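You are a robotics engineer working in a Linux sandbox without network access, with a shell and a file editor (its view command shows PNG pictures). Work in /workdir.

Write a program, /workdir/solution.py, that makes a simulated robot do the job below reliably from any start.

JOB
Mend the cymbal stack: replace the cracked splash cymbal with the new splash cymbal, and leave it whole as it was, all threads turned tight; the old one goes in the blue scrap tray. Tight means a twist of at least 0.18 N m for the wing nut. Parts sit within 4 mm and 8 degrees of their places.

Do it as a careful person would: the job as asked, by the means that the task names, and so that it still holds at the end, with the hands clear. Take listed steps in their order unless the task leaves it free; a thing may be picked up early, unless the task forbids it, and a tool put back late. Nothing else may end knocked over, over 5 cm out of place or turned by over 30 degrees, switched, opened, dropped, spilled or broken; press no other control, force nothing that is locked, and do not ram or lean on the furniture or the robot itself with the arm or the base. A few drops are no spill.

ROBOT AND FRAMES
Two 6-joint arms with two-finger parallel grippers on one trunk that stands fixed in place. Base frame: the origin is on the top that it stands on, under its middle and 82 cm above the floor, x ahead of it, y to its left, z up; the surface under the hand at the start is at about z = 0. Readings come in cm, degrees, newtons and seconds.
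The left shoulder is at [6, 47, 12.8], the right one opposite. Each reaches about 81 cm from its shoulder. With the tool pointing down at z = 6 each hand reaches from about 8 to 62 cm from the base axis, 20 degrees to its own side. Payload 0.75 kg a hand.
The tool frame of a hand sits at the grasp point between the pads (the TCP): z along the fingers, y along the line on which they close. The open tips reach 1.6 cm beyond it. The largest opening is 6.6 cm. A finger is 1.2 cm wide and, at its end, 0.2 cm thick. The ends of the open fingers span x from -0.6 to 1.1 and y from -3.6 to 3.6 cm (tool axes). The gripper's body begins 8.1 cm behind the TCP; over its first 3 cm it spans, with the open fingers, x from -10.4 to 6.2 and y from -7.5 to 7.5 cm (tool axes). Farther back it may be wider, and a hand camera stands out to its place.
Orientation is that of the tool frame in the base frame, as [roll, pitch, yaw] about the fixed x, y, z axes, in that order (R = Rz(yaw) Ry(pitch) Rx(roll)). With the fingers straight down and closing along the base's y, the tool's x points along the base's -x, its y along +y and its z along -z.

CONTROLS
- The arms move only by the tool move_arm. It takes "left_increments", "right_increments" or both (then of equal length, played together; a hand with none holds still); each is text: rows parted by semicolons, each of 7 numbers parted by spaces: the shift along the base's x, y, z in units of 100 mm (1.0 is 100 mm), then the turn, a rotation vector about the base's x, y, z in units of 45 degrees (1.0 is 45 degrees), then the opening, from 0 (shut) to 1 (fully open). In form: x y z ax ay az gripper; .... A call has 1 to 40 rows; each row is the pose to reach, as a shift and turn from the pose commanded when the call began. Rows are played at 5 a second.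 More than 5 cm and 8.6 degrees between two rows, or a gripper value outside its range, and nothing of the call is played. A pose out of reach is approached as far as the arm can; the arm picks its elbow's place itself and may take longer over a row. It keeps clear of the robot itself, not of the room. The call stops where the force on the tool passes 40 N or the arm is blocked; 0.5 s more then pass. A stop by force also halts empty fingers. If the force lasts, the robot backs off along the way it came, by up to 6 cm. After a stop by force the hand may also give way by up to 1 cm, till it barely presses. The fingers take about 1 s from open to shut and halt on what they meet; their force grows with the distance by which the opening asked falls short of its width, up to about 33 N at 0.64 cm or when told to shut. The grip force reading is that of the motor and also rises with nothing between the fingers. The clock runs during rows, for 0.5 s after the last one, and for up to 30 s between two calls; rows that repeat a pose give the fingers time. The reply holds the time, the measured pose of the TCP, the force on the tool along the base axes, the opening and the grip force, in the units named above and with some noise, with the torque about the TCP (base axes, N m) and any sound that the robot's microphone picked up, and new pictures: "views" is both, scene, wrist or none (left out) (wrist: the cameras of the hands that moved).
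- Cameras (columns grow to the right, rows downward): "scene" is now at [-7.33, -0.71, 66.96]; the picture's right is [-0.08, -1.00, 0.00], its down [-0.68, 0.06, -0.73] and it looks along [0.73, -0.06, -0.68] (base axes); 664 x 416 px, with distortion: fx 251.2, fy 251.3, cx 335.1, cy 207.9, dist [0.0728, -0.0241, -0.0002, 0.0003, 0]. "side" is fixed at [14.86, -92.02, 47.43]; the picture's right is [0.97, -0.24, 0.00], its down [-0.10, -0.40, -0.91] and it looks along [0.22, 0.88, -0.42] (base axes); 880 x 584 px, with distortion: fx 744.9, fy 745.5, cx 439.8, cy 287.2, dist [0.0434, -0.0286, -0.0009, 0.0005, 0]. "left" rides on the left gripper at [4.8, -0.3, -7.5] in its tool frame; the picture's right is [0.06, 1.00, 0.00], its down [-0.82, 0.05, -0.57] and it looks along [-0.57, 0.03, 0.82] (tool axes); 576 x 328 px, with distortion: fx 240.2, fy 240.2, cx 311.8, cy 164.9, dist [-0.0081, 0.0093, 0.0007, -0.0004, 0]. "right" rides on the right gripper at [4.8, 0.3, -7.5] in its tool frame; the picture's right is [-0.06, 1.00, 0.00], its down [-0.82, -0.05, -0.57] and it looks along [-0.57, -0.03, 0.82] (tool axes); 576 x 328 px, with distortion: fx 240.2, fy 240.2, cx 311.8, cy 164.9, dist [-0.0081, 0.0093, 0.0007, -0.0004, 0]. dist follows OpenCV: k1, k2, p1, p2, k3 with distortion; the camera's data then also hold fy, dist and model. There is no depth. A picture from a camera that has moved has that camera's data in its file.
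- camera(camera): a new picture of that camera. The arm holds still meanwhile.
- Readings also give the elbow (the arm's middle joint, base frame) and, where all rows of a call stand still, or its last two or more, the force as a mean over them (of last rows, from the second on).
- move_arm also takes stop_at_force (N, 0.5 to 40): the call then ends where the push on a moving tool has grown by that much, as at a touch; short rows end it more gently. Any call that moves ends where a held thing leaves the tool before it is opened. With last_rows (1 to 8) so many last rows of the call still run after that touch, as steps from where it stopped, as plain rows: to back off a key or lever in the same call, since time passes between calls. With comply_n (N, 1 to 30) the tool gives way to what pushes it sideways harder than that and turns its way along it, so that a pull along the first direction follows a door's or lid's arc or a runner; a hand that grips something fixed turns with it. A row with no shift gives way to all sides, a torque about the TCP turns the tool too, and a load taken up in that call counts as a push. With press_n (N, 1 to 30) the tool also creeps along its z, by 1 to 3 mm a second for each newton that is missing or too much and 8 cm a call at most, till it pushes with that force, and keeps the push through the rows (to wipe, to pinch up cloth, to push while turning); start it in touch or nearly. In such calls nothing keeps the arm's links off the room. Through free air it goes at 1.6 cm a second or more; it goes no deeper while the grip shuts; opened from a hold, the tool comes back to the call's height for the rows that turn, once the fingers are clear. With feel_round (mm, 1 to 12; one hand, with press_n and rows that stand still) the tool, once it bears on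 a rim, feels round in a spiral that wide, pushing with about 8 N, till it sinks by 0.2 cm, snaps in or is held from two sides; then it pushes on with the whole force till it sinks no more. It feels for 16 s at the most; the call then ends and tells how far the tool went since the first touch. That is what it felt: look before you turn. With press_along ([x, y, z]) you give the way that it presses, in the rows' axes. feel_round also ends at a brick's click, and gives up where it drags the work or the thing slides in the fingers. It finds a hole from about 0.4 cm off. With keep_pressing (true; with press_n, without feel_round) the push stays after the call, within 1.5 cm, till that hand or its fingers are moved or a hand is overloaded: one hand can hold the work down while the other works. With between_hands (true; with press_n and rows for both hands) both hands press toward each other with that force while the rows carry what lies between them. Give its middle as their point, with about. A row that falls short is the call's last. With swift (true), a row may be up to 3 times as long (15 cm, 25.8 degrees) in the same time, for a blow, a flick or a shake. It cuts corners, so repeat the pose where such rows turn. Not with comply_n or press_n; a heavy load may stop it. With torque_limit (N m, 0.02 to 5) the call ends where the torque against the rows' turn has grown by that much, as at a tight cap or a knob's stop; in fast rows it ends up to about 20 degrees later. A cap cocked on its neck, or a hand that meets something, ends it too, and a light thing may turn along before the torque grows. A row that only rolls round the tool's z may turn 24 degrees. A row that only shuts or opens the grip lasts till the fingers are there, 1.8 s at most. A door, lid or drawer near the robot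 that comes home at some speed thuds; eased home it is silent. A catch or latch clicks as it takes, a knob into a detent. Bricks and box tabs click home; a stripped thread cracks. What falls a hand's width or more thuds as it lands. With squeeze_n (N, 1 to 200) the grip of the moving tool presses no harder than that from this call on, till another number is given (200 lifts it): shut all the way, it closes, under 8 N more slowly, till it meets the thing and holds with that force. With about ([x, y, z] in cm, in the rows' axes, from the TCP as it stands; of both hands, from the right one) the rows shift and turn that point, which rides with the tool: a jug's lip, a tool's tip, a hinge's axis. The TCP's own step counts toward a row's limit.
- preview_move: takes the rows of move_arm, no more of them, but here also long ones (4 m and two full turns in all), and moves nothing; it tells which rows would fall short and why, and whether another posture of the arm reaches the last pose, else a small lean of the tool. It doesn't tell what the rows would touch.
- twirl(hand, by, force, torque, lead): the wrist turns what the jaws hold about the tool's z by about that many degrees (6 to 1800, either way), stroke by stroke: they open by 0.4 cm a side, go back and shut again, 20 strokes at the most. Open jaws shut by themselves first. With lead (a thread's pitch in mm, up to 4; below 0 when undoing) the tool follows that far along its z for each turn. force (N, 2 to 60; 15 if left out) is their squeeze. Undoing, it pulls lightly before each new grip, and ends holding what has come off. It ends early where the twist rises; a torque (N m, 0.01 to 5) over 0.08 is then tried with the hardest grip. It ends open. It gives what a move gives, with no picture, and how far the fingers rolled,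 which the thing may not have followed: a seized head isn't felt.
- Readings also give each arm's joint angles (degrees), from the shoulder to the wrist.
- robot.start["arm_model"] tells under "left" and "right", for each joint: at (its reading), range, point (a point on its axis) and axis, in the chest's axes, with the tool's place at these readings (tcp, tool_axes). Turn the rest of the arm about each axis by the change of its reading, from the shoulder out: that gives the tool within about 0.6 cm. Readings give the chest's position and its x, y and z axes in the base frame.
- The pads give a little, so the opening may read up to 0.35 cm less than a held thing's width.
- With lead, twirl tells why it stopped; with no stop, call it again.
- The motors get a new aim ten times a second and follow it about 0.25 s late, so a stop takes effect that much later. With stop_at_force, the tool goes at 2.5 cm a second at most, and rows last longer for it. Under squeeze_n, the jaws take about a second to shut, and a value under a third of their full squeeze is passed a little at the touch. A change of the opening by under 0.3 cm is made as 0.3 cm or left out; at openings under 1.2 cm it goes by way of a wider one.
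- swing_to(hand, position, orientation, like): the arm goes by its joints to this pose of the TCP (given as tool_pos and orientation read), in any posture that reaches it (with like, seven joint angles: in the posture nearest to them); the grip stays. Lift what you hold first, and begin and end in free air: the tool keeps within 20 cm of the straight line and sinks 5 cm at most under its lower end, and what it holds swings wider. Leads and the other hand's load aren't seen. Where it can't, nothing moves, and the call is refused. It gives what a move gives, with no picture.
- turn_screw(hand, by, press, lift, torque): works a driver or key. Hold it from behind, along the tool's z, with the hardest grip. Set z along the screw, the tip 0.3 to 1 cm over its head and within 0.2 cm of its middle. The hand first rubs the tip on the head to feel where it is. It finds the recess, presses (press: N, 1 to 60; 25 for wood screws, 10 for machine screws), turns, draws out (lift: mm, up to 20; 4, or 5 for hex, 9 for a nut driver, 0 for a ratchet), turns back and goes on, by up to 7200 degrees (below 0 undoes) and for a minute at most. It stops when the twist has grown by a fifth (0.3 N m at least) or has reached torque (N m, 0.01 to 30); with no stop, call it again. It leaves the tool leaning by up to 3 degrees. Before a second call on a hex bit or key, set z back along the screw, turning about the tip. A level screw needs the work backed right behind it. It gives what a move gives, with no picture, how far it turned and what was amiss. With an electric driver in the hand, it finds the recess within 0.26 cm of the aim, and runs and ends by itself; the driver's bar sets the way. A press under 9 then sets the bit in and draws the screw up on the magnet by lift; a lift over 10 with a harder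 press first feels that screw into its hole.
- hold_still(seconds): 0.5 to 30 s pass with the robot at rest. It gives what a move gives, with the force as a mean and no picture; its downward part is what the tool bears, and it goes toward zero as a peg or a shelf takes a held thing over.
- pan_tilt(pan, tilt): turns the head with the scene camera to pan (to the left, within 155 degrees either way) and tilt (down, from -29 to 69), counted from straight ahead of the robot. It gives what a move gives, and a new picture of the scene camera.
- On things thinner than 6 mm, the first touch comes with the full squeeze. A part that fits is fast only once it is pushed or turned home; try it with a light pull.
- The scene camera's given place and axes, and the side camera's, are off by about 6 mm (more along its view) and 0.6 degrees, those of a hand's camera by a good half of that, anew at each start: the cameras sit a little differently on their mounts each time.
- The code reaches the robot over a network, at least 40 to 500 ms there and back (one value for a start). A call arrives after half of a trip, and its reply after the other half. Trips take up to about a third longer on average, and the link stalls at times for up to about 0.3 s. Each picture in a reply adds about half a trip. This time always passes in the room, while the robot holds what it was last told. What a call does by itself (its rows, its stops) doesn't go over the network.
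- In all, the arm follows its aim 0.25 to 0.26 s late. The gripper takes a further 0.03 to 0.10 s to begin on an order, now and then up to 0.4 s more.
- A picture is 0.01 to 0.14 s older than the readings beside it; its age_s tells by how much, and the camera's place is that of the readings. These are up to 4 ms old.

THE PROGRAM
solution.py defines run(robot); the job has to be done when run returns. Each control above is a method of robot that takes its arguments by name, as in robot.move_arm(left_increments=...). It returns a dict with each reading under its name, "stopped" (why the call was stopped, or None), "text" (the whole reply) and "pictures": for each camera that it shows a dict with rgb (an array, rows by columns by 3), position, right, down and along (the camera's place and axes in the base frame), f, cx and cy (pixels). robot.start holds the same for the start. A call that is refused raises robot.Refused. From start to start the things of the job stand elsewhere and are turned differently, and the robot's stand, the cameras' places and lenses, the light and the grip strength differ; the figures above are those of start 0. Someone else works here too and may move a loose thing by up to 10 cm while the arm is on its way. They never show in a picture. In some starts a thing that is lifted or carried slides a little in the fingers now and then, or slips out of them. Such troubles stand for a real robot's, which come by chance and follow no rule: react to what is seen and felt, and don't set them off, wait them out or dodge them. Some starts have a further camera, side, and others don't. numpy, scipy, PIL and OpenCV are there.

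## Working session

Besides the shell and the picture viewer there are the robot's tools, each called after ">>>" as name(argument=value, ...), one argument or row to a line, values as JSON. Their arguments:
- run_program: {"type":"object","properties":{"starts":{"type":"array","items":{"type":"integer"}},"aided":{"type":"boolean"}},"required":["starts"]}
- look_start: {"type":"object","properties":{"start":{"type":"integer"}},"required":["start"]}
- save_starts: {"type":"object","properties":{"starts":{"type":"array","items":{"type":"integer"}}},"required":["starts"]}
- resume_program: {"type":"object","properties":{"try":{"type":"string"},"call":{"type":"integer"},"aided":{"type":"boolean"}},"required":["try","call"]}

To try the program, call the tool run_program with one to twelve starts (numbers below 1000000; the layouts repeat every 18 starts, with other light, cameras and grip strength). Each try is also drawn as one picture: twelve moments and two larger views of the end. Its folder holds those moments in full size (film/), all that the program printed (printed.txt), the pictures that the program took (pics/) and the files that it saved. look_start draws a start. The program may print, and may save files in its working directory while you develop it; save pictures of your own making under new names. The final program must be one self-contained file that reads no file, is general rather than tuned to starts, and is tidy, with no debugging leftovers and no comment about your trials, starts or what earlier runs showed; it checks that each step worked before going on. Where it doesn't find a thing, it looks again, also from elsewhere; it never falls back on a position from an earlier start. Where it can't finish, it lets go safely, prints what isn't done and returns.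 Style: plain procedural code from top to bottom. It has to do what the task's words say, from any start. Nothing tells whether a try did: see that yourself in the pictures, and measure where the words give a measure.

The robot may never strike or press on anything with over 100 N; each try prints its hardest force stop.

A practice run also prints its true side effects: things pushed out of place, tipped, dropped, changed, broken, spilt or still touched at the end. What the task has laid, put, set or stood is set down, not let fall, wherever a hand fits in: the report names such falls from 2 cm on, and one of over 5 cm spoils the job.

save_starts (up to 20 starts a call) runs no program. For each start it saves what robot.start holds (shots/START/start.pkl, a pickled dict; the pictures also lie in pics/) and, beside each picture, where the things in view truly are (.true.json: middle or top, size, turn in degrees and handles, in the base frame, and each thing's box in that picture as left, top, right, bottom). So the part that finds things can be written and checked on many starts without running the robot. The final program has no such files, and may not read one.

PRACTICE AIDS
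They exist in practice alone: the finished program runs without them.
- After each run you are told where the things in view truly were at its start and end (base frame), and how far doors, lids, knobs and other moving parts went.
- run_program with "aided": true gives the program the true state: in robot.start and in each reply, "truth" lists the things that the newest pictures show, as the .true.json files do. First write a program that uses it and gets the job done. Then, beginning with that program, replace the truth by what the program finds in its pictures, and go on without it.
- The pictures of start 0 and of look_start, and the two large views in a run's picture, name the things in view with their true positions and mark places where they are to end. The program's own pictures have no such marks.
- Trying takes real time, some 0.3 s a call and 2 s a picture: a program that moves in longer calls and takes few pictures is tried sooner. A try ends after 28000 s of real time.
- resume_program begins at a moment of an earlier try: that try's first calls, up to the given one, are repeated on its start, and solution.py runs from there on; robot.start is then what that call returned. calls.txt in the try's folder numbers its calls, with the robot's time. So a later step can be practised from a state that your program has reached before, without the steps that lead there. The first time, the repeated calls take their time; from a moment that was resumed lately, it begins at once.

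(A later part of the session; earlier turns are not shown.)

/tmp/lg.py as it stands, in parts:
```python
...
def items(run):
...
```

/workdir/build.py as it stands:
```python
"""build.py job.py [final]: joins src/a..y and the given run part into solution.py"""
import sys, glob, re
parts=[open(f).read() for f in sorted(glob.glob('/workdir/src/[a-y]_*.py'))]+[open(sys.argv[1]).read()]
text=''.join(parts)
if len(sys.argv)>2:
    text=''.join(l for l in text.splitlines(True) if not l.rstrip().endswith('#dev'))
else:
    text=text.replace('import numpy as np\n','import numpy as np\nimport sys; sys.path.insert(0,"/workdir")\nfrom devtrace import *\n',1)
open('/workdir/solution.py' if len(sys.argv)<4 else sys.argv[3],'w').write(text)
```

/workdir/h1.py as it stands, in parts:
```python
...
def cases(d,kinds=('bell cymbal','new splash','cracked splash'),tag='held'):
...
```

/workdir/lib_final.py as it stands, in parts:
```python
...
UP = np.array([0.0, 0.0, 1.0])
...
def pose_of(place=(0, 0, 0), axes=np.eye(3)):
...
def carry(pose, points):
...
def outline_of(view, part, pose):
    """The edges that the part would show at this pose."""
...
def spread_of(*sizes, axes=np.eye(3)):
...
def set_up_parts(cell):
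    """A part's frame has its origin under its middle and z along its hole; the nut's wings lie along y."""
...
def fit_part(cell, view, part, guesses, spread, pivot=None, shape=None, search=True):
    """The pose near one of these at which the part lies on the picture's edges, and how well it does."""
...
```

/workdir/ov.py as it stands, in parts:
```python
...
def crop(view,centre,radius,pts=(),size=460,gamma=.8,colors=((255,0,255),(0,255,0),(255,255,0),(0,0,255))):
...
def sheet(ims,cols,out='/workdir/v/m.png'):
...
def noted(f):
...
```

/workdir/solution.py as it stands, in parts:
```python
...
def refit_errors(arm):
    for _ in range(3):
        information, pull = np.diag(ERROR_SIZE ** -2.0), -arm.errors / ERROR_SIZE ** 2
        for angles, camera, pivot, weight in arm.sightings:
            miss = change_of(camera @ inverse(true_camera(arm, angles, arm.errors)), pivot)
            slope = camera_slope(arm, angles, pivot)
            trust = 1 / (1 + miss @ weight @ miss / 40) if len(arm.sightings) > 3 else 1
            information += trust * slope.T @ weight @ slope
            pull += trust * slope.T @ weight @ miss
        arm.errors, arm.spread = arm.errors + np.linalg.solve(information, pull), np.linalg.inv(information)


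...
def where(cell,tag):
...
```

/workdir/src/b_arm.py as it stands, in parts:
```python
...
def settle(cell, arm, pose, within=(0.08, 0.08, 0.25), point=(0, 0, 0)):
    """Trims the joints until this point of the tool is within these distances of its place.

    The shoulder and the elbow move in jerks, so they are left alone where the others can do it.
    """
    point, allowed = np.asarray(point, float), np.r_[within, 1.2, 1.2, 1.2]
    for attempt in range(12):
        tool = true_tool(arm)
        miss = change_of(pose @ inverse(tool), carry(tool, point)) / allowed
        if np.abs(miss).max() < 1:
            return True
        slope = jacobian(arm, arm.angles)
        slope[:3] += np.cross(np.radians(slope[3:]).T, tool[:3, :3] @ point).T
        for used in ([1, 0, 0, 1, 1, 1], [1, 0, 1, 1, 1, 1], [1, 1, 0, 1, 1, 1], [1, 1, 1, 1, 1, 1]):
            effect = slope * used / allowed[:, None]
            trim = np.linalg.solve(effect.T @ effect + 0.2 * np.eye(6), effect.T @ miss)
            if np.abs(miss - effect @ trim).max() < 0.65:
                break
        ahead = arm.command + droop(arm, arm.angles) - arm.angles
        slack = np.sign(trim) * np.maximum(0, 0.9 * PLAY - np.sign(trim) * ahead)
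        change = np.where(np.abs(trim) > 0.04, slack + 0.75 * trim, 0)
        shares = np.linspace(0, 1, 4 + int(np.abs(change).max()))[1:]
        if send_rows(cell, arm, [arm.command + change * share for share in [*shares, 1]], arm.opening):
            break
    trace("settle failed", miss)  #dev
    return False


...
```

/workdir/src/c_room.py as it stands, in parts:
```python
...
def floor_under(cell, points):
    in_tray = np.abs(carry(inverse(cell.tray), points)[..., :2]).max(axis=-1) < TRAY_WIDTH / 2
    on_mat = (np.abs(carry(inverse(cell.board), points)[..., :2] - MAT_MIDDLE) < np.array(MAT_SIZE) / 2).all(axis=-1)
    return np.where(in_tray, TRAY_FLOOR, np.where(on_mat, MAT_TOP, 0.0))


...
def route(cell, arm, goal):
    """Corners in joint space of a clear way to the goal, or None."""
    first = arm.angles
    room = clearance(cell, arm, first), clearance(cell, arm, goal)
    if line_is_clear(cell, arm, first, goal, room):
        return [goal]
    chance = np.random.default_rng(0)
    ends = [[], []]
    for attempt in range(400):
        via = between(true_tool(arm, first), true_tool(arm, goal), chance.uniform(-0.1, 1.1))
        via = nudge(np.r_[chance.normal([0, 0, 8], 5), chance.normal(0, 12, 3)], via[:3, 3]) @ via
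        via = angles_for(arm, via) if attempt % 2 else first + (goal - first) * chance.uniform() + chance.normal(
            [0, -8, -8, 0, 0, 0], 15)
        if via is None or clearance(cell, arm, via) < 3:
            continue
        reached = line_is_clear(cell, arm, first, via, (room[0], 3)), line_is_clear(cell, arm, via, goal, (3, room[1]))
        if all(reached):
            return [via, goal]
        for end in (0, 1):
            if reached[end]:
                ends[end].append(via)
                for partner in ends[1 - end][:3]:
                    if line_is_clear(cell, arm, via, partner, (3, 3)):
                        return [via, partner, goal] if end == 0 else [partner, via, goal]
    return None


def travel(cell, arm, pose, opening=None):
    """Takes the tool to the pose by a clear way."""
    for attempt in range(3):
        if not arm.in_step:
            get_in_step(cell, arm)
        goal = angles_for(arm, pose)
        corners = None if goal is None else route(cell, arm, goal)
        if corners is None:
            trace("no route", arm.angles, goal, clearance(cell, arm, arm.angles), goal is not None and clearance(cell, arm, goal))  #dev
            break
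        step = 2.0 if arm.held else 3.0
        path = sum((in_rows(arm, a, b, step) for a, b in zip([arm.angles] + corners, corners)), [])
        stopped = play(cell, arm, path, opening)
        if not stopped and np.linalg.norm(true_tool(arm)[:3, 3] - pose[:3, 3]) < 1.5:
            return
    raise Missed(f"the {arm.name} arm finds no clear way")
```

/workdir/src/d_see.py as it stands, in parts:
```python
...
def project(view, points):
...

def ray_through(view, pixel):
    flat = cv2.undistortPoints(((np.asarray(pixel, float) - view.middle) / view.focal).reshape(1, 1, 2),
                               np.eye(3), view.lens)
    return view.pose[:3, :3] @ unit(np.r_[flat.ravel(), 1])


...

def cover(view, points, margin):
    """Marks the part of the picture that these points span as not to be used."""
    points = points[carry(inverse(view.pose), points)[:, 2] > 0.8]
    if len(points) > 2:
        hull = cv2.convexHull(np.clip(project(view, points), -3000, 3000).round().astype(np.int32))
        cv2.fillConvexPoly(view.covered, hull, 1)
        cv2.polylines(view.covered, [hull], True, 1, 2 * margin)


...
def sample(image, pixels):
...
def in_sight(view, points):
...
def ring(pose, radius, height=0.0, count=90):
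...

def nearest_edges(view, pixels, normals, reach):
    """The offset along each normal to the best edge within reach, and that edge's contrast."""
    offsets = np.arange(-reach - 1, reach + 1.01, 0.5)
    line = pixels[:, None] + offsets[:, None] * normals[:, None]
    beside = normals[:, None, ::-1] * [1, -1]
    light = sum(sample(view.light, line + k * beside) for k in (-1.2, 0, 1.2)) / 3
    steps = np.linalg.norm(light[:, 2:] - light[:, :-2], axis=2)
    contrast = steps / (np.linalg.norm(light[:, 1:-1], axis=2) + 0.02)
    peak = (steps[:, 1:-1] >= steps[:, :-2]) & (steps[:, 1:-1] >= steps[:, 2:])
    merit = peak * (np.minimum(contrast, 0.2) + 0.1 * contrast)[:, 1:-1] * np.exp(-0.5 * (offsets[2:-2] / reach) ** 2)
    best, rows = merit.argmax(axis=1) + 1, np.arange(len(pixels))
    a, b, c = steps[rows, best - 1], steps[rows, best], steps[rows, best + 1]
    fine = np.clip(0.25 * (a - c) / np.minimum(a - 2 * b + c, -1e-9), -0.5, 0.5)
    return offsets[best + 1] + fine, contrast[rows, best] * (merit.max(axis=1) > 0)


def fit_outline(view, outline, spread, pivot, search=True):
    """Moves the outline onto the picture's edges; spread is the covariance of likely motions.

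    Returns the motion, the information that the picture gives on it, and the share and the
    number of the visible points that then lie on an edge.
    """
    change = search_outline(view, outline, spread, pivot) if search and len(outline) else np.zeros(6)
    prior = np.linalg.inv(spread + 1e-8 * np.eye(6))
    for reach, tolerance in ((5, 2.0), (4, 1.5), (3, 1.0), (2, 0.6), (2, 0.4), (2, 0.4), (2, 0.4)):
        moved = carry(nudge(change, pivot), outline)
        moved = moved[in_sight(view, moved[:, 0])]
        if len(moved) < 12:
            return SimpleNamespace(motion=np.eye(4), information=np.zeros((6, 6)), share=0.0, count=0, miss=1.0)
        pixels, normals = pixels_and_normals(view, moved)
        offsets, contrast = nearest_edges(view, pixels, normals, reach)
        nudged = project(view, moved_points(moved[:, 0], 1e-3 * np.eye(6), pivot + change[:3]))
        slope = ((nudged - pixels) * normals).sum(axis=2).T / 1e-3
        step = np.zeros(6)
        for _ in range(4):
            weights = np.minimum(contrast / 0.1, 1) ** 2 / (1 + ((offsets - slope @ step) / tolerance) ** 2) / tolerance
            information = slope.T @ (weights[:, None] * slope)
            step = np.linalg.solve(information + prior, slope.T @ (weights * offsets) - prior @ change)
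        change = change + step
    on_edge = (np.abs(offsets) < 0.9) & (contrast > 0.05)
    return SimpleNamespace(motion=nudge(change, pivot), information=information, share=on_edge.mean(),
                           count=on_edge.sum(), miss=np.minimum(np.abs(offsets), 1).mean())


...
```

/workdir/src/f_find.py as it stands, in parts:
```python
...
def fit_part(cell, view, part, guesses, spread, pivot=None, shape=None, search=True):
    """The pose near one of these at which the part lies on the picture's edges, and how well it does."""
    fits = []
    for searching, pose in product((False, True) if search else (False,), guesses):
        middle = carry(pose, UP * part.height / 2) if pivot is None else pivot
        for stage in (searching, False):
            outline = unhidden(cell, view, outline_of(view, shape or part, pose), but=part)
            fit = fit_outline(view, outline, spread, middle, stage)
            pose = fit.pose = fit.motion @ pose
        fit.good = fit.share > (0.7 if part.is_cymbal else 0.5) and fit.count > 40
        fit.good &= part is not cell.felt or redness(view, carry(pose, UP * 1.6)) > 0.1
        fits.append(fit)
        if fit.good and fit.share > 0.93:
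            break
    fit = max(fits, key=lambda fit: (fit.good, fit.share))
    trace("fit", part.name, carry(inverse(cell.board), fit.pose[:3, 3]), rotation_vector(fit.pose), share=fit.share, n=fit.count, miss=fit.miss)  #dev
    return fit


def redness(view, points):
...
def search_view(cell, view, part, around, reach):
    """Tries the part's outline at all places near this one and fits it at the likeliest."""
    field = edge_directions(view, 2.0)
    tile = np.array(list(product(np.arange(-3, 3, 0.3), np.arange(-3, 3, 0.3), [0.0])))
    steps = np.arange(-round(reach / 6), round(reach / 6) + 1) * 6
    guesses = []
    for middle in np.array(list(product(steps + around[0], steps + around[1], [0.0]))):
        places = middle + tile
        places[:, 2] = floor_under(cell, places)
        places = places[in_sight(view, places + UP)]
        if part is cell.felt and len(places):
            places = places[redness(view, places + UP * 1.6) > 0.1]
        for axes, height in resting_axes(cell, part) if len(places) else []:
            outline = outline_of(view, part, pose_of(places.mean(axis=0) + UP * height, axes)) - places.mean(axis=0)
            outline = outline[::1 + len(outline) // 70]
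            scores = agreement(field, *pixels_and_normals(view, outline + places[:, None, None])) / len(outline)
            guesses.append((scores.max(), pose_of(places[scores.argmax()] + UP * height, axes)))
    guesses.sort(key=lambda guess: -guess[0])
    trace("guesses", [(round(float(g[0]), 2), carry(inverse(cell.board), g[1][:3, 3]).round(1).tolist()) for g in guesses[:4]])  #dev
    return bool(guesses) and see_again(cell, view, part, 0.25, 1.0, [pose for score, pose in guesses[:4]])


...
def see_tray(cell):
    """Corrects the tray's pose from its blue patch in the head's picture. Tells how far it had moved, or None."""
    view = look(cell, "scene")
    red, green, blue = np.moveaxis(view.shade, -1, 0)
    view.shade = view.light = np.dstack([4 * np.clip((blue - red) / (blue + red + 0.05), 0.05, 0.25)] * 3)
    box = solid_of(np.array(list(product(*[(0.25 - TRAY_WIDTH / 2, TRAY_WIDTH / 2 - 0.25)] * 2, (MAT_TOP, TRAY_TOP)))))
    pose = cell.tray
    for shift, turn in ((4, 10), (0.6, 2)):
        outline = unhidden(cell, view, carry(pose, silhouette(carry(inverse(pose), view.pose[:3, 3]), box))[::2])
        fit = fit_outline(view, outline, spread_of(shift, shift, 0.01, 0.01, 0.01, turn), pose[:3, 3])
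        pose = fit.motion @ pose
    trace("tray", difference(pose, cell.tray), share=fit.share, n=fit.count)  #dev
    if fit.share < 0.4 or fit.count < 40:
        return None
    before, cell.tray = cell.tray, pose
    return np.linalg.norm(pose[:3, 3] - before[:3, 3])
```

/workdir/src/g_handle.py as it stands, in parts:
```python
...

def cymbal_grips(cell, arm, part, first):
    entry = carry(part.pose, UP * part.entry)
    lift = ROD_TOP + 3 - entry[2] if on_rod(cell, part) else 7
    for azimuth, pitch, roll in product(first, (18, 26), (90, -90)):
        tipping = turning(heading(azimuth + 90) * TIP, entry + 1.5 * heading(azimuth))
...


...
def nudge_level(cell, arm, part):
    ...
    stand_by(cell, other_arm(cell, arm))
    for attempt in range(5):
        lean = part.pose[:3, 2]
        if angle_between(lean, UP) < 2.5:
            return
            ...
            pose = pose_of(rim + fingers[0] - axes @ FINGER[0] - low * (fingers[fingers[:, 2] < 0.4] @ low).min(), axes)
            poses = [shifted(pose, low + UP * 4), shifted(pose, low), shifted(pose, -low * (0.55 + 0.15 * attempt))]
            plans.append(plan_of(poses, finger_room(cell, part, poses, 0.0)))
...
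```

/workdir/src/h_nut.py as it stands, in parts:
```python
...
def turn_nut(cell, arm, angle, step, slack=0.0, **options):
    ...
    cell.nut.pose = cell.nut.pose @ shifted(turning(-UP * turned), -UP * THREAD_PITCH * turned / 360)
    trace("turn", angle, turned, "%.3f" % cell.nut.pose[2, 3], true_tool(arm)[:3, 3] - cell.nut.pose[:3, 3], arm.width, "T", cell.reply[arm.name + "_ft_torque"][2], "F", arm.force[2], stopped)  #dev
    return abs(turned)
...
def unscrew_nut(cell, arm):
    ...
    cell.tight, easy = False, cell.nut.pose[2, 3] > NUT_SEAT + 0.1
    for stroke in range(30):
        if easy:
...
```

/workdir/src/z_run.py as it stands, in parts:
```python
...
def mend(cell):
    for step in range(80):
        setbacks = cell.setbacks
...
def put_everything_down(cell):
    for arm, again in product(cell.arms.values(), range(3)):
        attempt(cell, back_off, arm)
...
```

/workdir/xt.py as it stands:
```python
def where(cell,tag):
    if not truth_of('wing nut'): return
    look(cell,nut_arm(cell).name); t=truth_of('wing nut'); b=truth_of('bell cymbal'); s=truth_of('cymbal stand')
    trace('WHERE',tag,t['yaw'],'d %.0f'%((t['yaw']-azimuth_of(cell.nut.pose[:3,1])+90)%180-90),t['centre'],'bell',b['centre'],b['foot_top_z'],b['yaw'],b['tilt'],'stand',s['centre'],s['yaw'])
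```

View /workdir/v/m.png

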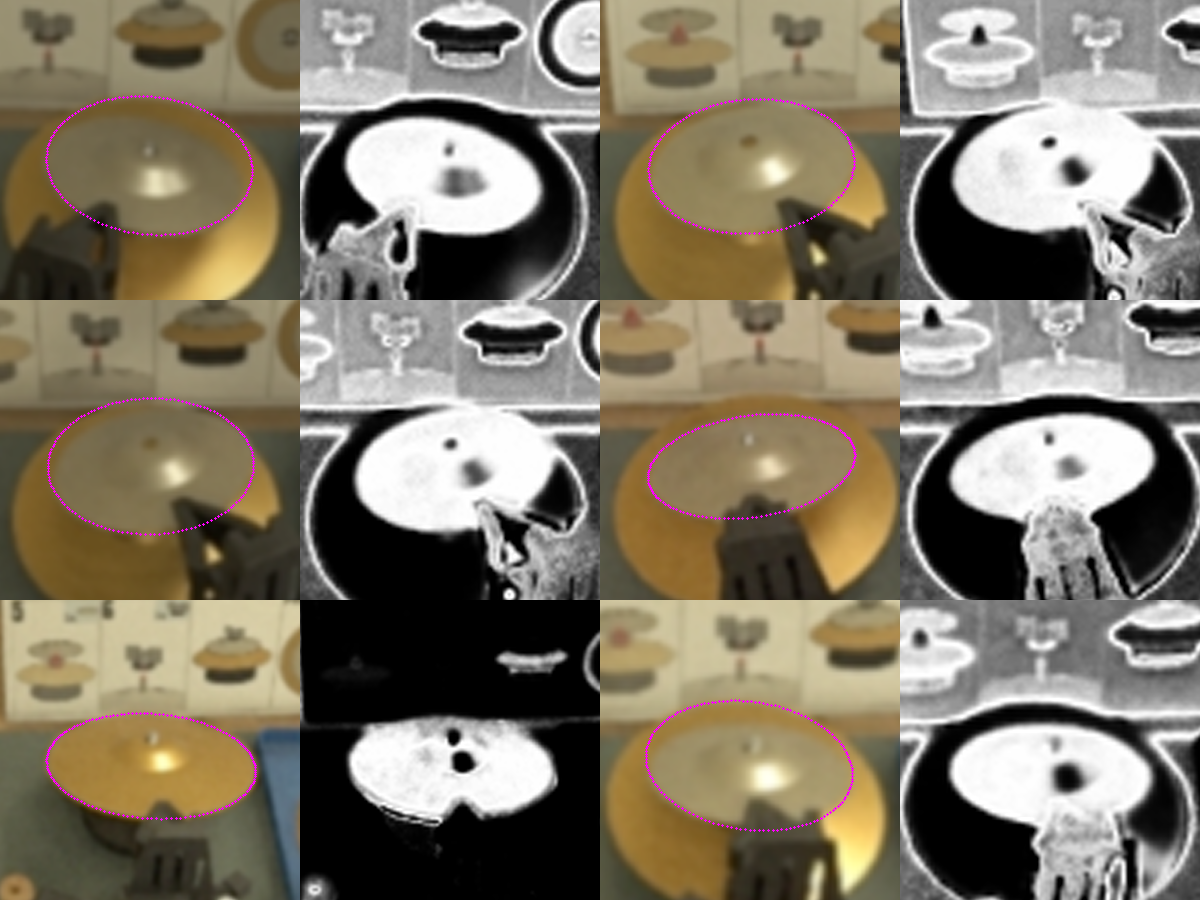

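```bash
cd /workdir && python - <<'EOF'
p='src/d_see.py'; s=open(p).read()
s=s.replace('''def nearest_edges(view, pixels, normals, reach):
    """The offset along each normal to the best edge within reach, and that edge's contrast."""''','''def likeness(view, points):
    """Per pixel, how near its tint is to the one that these points have."""
    tint = view.shade / (view.shade.sum(axis=2, keepdims=True) + 0.02)
    points = points[in_sight(view, points)]
    if len(points) < 5:
        return None
    off = tint - np.median(sample(tint, project(view, points)), axis=0)
    return cv2.erode(np.exp(-(off ** 2).sum(axis=2) / 0.06 ** 2), np.ones((3, 3)))


def nearest_edges(view, pixels, normals, reach, own=None):
    """The offset along each normal to the best edge within reach, and that edge's contrast.

    With own, a picture of likeness, only edges count that have this tint on their inner side.
    """''')
s=s.replace('''    peak = (steps[:, 1:-1] >= steps[:, :-2])''','''    if own is not None:
        inward = normals * np.sign(((pixels.mean(axis=0) - pixels) * normals).sum(axis=1, keepdims=True))
        contrast *= np.minimum(0.1 + 2 * sample(own, line[:, 1:-1] + 3 * inward[:, None])[..., 0], 1)
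    peak = (steps[:, 1:-1] >= steps[:, :-2])''')
s=s.replace("def fit_outline(view, outline, spread, pivot, search=True):","def fit_outline(view, outline, spread, pivot, search=True, own=None):")
s=s.replace("nearest_edges(view, pixels, normals, reach)\n","nearest_edges(view, pixels, normals, reach, own)\n")
open(p,'w').write(s)
p='src/f_find.py'; s=open(p).read()
s=s.replace('''        for stage in (searching, False):
''','''        own = likeness(view, ring(pose, 0.6 * part.radius, 0.35 * part.height, 40)[:, 0]) if part is cell.bell else None
        for stage in (searching, False):
''')
s=s.replace("fit = fit_outline(view, outline, spread, middle, stage)","fit = fit_outline(view, outline, spread, middle, stage, own)")
s=s.replace("redness(view, carry(pose, UP * 1.6)) > 0.1\n","np.median(redness(view, ring(pose, 1.2, 1.9, 8)[:, 0])) > 0.1\n")
open(p,'w').write(s)
EOF
python h1.py 056 057 058
```

```text
bell cymbal 88 good 88 mean [ 0.05 -0.05 -0.03] rms [0.11 0.08 0.1 ]
new splash 53 good 53 mean [ 0.13 -0.05 -0.11] rms [0.14 0.06 0.13]
cracked splash 56 good 56 mean [ 0.05 -0.01 -0.05] rms [0.13 0.05 0.08]
056_start1/n_0282_27_held.pkl bell True [ 0.4   0.1  -0.31] 0
058_start0/n_0228_17_held.pkl new  True [ 0.33 -0.11 -0.36] 1
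```

```bash
cd /workdir && cat > h2.py <<'EOF'
import sys; 
from h1 import *
def go(d):
    out=[]
    for tag in ('again','held'):
      for f,n,cell,view,part,pose,true,t,shut in cases(d,('bell cymbal','red felt') if tag=='again' else ('red felt',),tag):
        for p in cell.parts: p.pose=L.pose_of((0,0,-50))
        fit=L.fit_part(cell,view,part,[pose],L.spread_of(.2,.2,.2,3,3,.01),search=False)
        red=L.redness(view,L.ring(pose,1.2,1.9,8)[:,0]); 
        out.append((f,part.name,tag,fit.good,fit.share,np.median(red),L.redness(view,L.carry(pose,L.UP*1.6)),np.linalg.norm(fit.pose[:3,3]+fit.pose[:3,2]*part.height/2-true)))
    return out
if __name__=='__main__':
    from multiprocessing import Pool
    np.set_printoptions(precision=2,suppress=True)
    res=sum(Pool(2).map(go,sorted(sum((glob.glob(f'runs/{p}*') for p in sys.argv[1:]),[]))),[])
    for name,tag in (('bell cymbal','again'),('red felt','again'),('red felt','held')):
        r=np.array([x[3:] for x in res if x[1:3]==(name,tag)],float)
        print(name,tag,len(r),'good',r[:,0].sum(),'share',np.percentile(r[:,1],[0,5,50]),'red',np.percentile(r[:,2],[0,5,50,100]),'old',np.percentile(r[:,3],[0,5,50]),'err',np.percentile(r[:,4],[50,95,100]))
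    for x in res:
        if not x[3] or x[-1]>.5: print(x)
EOF
python h2.py 056 057 058
```

```text
bell cymbal again 83 good 81.0 share [0.58 0.73 0.9 ] red [-0.21 -0.18 -0.13 -0.05] old [-0.22 -0.19 -0.13] err [0.13 0.38 0.45]
red felt again 110 good 110.0 share [0.7  0.73 0.93] red [0.23 0.36 0.4  0.53] old [-0.18  0.33  0.37] err [0.09 0.19 0.22]
red felt held 134 good 134.0 share [0.54 0.63 0.78] red [0.29 0.32 0.36 0.5 ] old [0.23 0.25 0.31] err [0.12 0.25 0.65]
('runs/056_start4/n_0181_9_held.pkl', 'red felt', 'held', np.True_, np.float64(0.5894736842105263), np.float32(0.3592273), np.float32(0.28265864), np.float64(0.5018884840269738))
('runs/057_start13/n_0184_9_held.pkl', 'red felt', 'held', np.True_, np.float64(0.65625), np.float32(0.3340057), np.float32(0.2448897), np.float64(0.653170492882396))
('runs/058_start15/n_0153_5_again.pkl', 'bell cymbal', 'again', np.False_, np.float64(0.5764705882352941), np.float32(-0.1350082), np.float32(-0.14439651), np.float64(0.12936995549643784))
('runs/058_start27/n_0273_26_again.pkl', 'bell cymbal', 'again', np.False_, np.float64(0.6741573033707865), np.float32(-0.16864952), np.float32(-0.13692988), np.float64(0.17855286301367407))
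```

```bash
cd /workdir && python - <<'EOF'
from ov import *
import glob, lib_final as L
fs=['runs/058_start15/n_0153_5_again.pkl','runs/058_start27/n_0273_26_again.pkl']
c=SimpleNamespace(); set_up_parts(c); ims=[]
for f in fs:
    v,name,pose,t,board=noted(f); part=next(p for p in c.parts if p.name==name)
    ims.append(crop(v,carry(pose,UP*part.height/2),part.radius*1.45,[outline_of(v,part,pose)],400))
    v.shade=np.dstack([L.likeness(v,ring(pose,.6*part.radius,.35*part.height,40)[:,0])]*3)
    ims.append(crop(v,carry(pose,UP*part.height/2),part.radius*1.45,[],400))
sheet(ims,2)
EOF
./tr 058_start15 "^153 .*fit"; ./tr 058_start27 "^273 .*fit"
```

```text
153 t375 fit bell [ 0.02 -0.07  9.18] [-0.02  0.04  0.35] share=0.56 n=48 miss=0.34
273 t637 fit bell [-0.22 -0.12  9.22] [-0.36 -0.1  -0.26] share=0.72 n=64 miss=0.33
```

View /workdir/v/m.png

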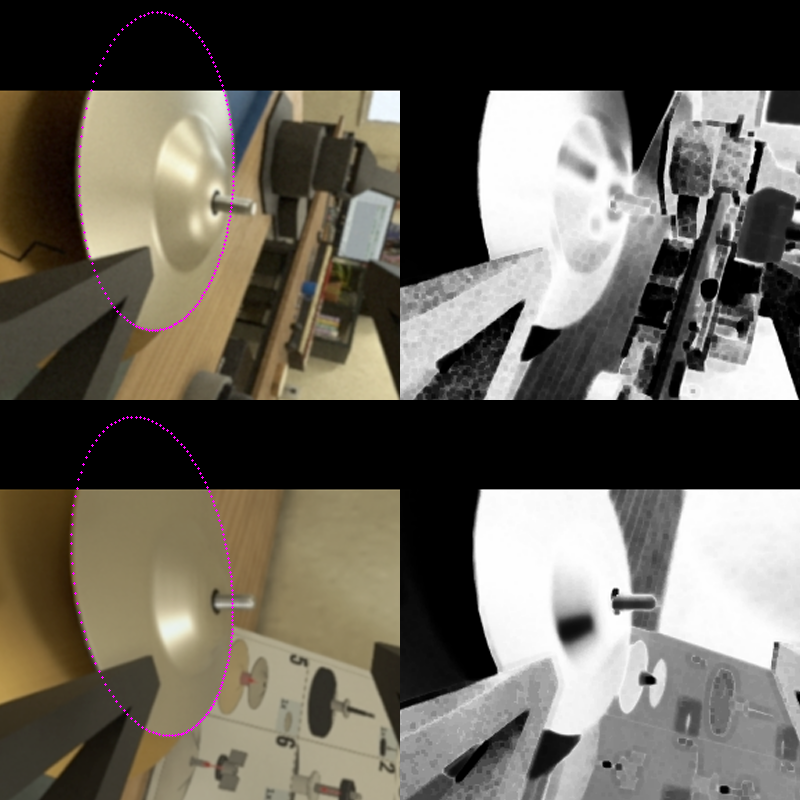

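```bash
cd /workdir; cat > chk.py <<'EOF'
# unused / undefined names in the final build
import ast,sys,builtins,re
src=open(sys.argv[1] if len(sys.argv)>1 else 'solution.py').read(); tree=ast.parse(src)
top={}
for n in tree.body:
    if isinstance(n,(ast.FunctionDef,ast.ClassDef)): 
        if n.name in top: print('twice',n.name)
        top[n.name]=n
    elif isinstance(n,ast.Assign):
        for t in ast.walk(n):
            if isinstance(t,ast.Name) and isinstance(t.ctx,ast.Store): top[t.id]=n
    elif isinstance(n,(ast.Import,ast.ImportFrom)):
        for a in n.names: top[a.asname or a.name]=n
loads={t.id for t in ast.walk(tree) if isinstance(t,ast.Name) and isinstance(t.ctx,ast.Load)}
print('unused:',[k for k in top if k not in loads and k!='run'])
for n in tree.body:
    if isinstance(n,ast.FunctionDef):
        st={t.id for t in ast.walk(n) if isinstance(t,ast.Name) and isinstance(t.ctx,ast.Store)}
        args={a.arg for t in ast.walk(n) if isinstance(t,ast.arguments) for a in t.args+t.kwonlyargs+[x for x in (t.vararg,t.kwarg) if x]}
        inner={t.name for t in ast.walk(n) if isinstance(t,(ast.FunctionDef,ast.ExceptHandler))}
        ld={t.id for t in ast.walk(n) if isinstance(t,ast.Name) and isinstance(t.ctx,ast.Load)}
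        bad=ld-st-args-inner-set(top)-set(dir(builtins))
        if bad: print('undefined in',n.name,bad)
        un=(st|args)-ld-{'_'}
        if un: print('unused in',n.name,un)
        sh=(st|args)&set(top)
        if sh: print('shadows in',n.name,sh)
attrs=set(re.findall(r'\.(\w+)',src))
print('lines',src.count('\n'),'long',[i+1 for i,l in enumerate(src.splitlines()) if len(l)>124], 'dev' in src)
EOF
python build.py src/z_run.py final && python chk.py
```

```text
unused: ['point_at_height']
shadows in axes_from {'x', 'z'}
shadows in tool_axes {'z', 'roll'}
unused in settle {'attempt'}
shadows in settle {'attempt'}
shadows in part_gap {'out'}
shadows in things_gap {'y', 'x', 'z'}
shadows in floor_under {'in_tray'}
shadows in room_gap {'y', 'x', 'z'}
shadows in route {'attempt'}
unused in travel {'attempt'}
shadows in travel {'attempt'}
shadows in project {'y', 'x', 'z'}
shadows in rectangle {'y', 'x'}
shadows in agreement {'y', 'x'}
shadows in cymbal {'out'}
shadows in small_part {'z'}
shadows in on_board {'y', 'x', 'z'}
shadows in round_rod {'y', 'x', 'z'}
shadows in learn_arm {'roll'}
unused in search_view {'score'}
shadows in look_from {'roll'}
shadows in find_part {'y', 'x'}
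unused in see_tray {'green'}
shadows in held_at {'x', 'z'}
shadows in small_grips {'roll'}
shadows in pinch_on {'roll'}
shadows in lower_tip_at {'roll'}
shadows in scoop_poses {'roll'}
unused in cymbal_grips {'arm'}
shadows in cymbal_grips {'roll'}
shadows in nudge_level {'attempt'}
shadows in stand_by {'y', 'x', 'z'}
shadows in hand_over {'x', 'z'}
shadows in lay_aside {'y', 'x'}
unused in turn_nut {'stopped'}
unused in unscrew_nut {'stroke'}
unused in mend {'step'}
unused in put_everything_down {'again'}
lines 1858 long [367, 1221, 1332, 1395, 1540] False
```

```bash
cd /workdir && python - <<'EOF'
import re,glob
def sub(p,a,b,n=1):
    s=open(p).read(); assert a in s,(p,a); open(p,'w').write(s.replace(a,b) if n==0 else s.replace(a,b,n))
for f in glob.glob('src/*.py')+['x17.py','x18.py','x19.py']:
    s=open(f).read(); open(f,'w').write(re.sub(r'\broll\(cell',r'roll_hand(cell',s))
s=open('src/d_see.py').read(); a=s.index('def ray_through'); b=s.index('def cover(')
open('ov.py','a').write('\n'+s[a:b]); open('src/d_see.py','w').write(s[:a]+s[b:])
sub('src/b_arm.py','for attempt in range(12)','for _ in range(12)')
sub('src/c_room.py','for attempt in range(3)','for _ in range(3)')
sub('src/c_room.py','for attempt in range(400)','for draw in range(400)')
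sub('src/c_room.py','if attempt % 2 else','if draw % 2 else')
sub('src/c_room.py','    in_tray = np.abs','    over_tray = np.abs'); sub('src/c_room.py','np.where(in_tray,','np.where(over_tray,')
sub('src/g_handle.py','for attempt in range(5)','for push in range(5)'); sub('src/g_handle.py','0.15 * attempt','0.15 * push')
sub('src/g_handle.py','def cymbal_grips(cell, arm, part, first)','def cymbal_grips(cell, part, headings)')
sub('src/g_handle.py','product(first, (18, 26)','product(headings, (18, 26)')
sub('src/g_handle.py','cymbal_grips(cell, arm, part,','cymbal_grips(cell, part,',0)
sub('src/h_nut.py','    stopped = roll_hand(cell, arm, angle','    roll_hand(cell, arm, angle'); sub('src/h_nut.py','arm.force[2], stopped)','arm.force[2], cell.reply["stopped"])')
sub('src/h_nut.py','for stroke in range(30)','for _ in range(30)')
sub('src/z_run.py','for step in range(80)','for _ in range(80)'); sub('src/z_run.py','for arm, again in product','for arm, _ in product')
sub('src/f_find.py','[pose for score, pose in','[pose for _, pose in'); sub('src/f_find.py','    red, green, blue = np.moveaxis(view.shade, -1, 0)','    red, _, blue = np.moveaxis(view.shade, -1, 0)')
s=open('chk.py').read().replace("sh=(st|args)&set(top)","sh=(st|args)&{k for k,v in top.items() if not isinstance(v,ast.Assign)}"); open('chk.py','w').write(s)
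EOF
python build.py src/z_run.py final && python chk.py; awk 'length>124{print NR": "$0}' solution.py
```

```text
unused: []
lines 1847 long [367, 1210, 1321, 1384, 1529] False
367: FINGER_SECTIONS = np.array([(-6.2, -2.4, 2.6, 2.5), (-4.2, -2.0, 3.0, 2.5), (-1.5, -1.4, 1.8, 1.3), (1.7, -0.45, 0.95, 0.25)])
1210:         ways += [(spin, (0, -2.0, 1.9), (90, pitch, roll), 0.8, (0.25, 0.7), 1.3 if roll else 1.1) for roll, pitch, spin in turns]
1321:     if not see_again(cell, look(cell, arm.name), part, 0.2, 3.0) and not see_again(cell, look(cell, "scene"), part, 0.2, 3.0):
1384:         if not see_again(cell, look(cell, arm.name), part, 0.2, 4.0) and not see_again(cell, look(cell, "scene"), part, 0.2, 4.0):
1529:         play(cell, arm, line_of(arm, [shifted(true_tool(arm), UP * min(0, part.seat + part.entry + 0.5 - entry_of(cell, part)[2]))], 0.3))
```

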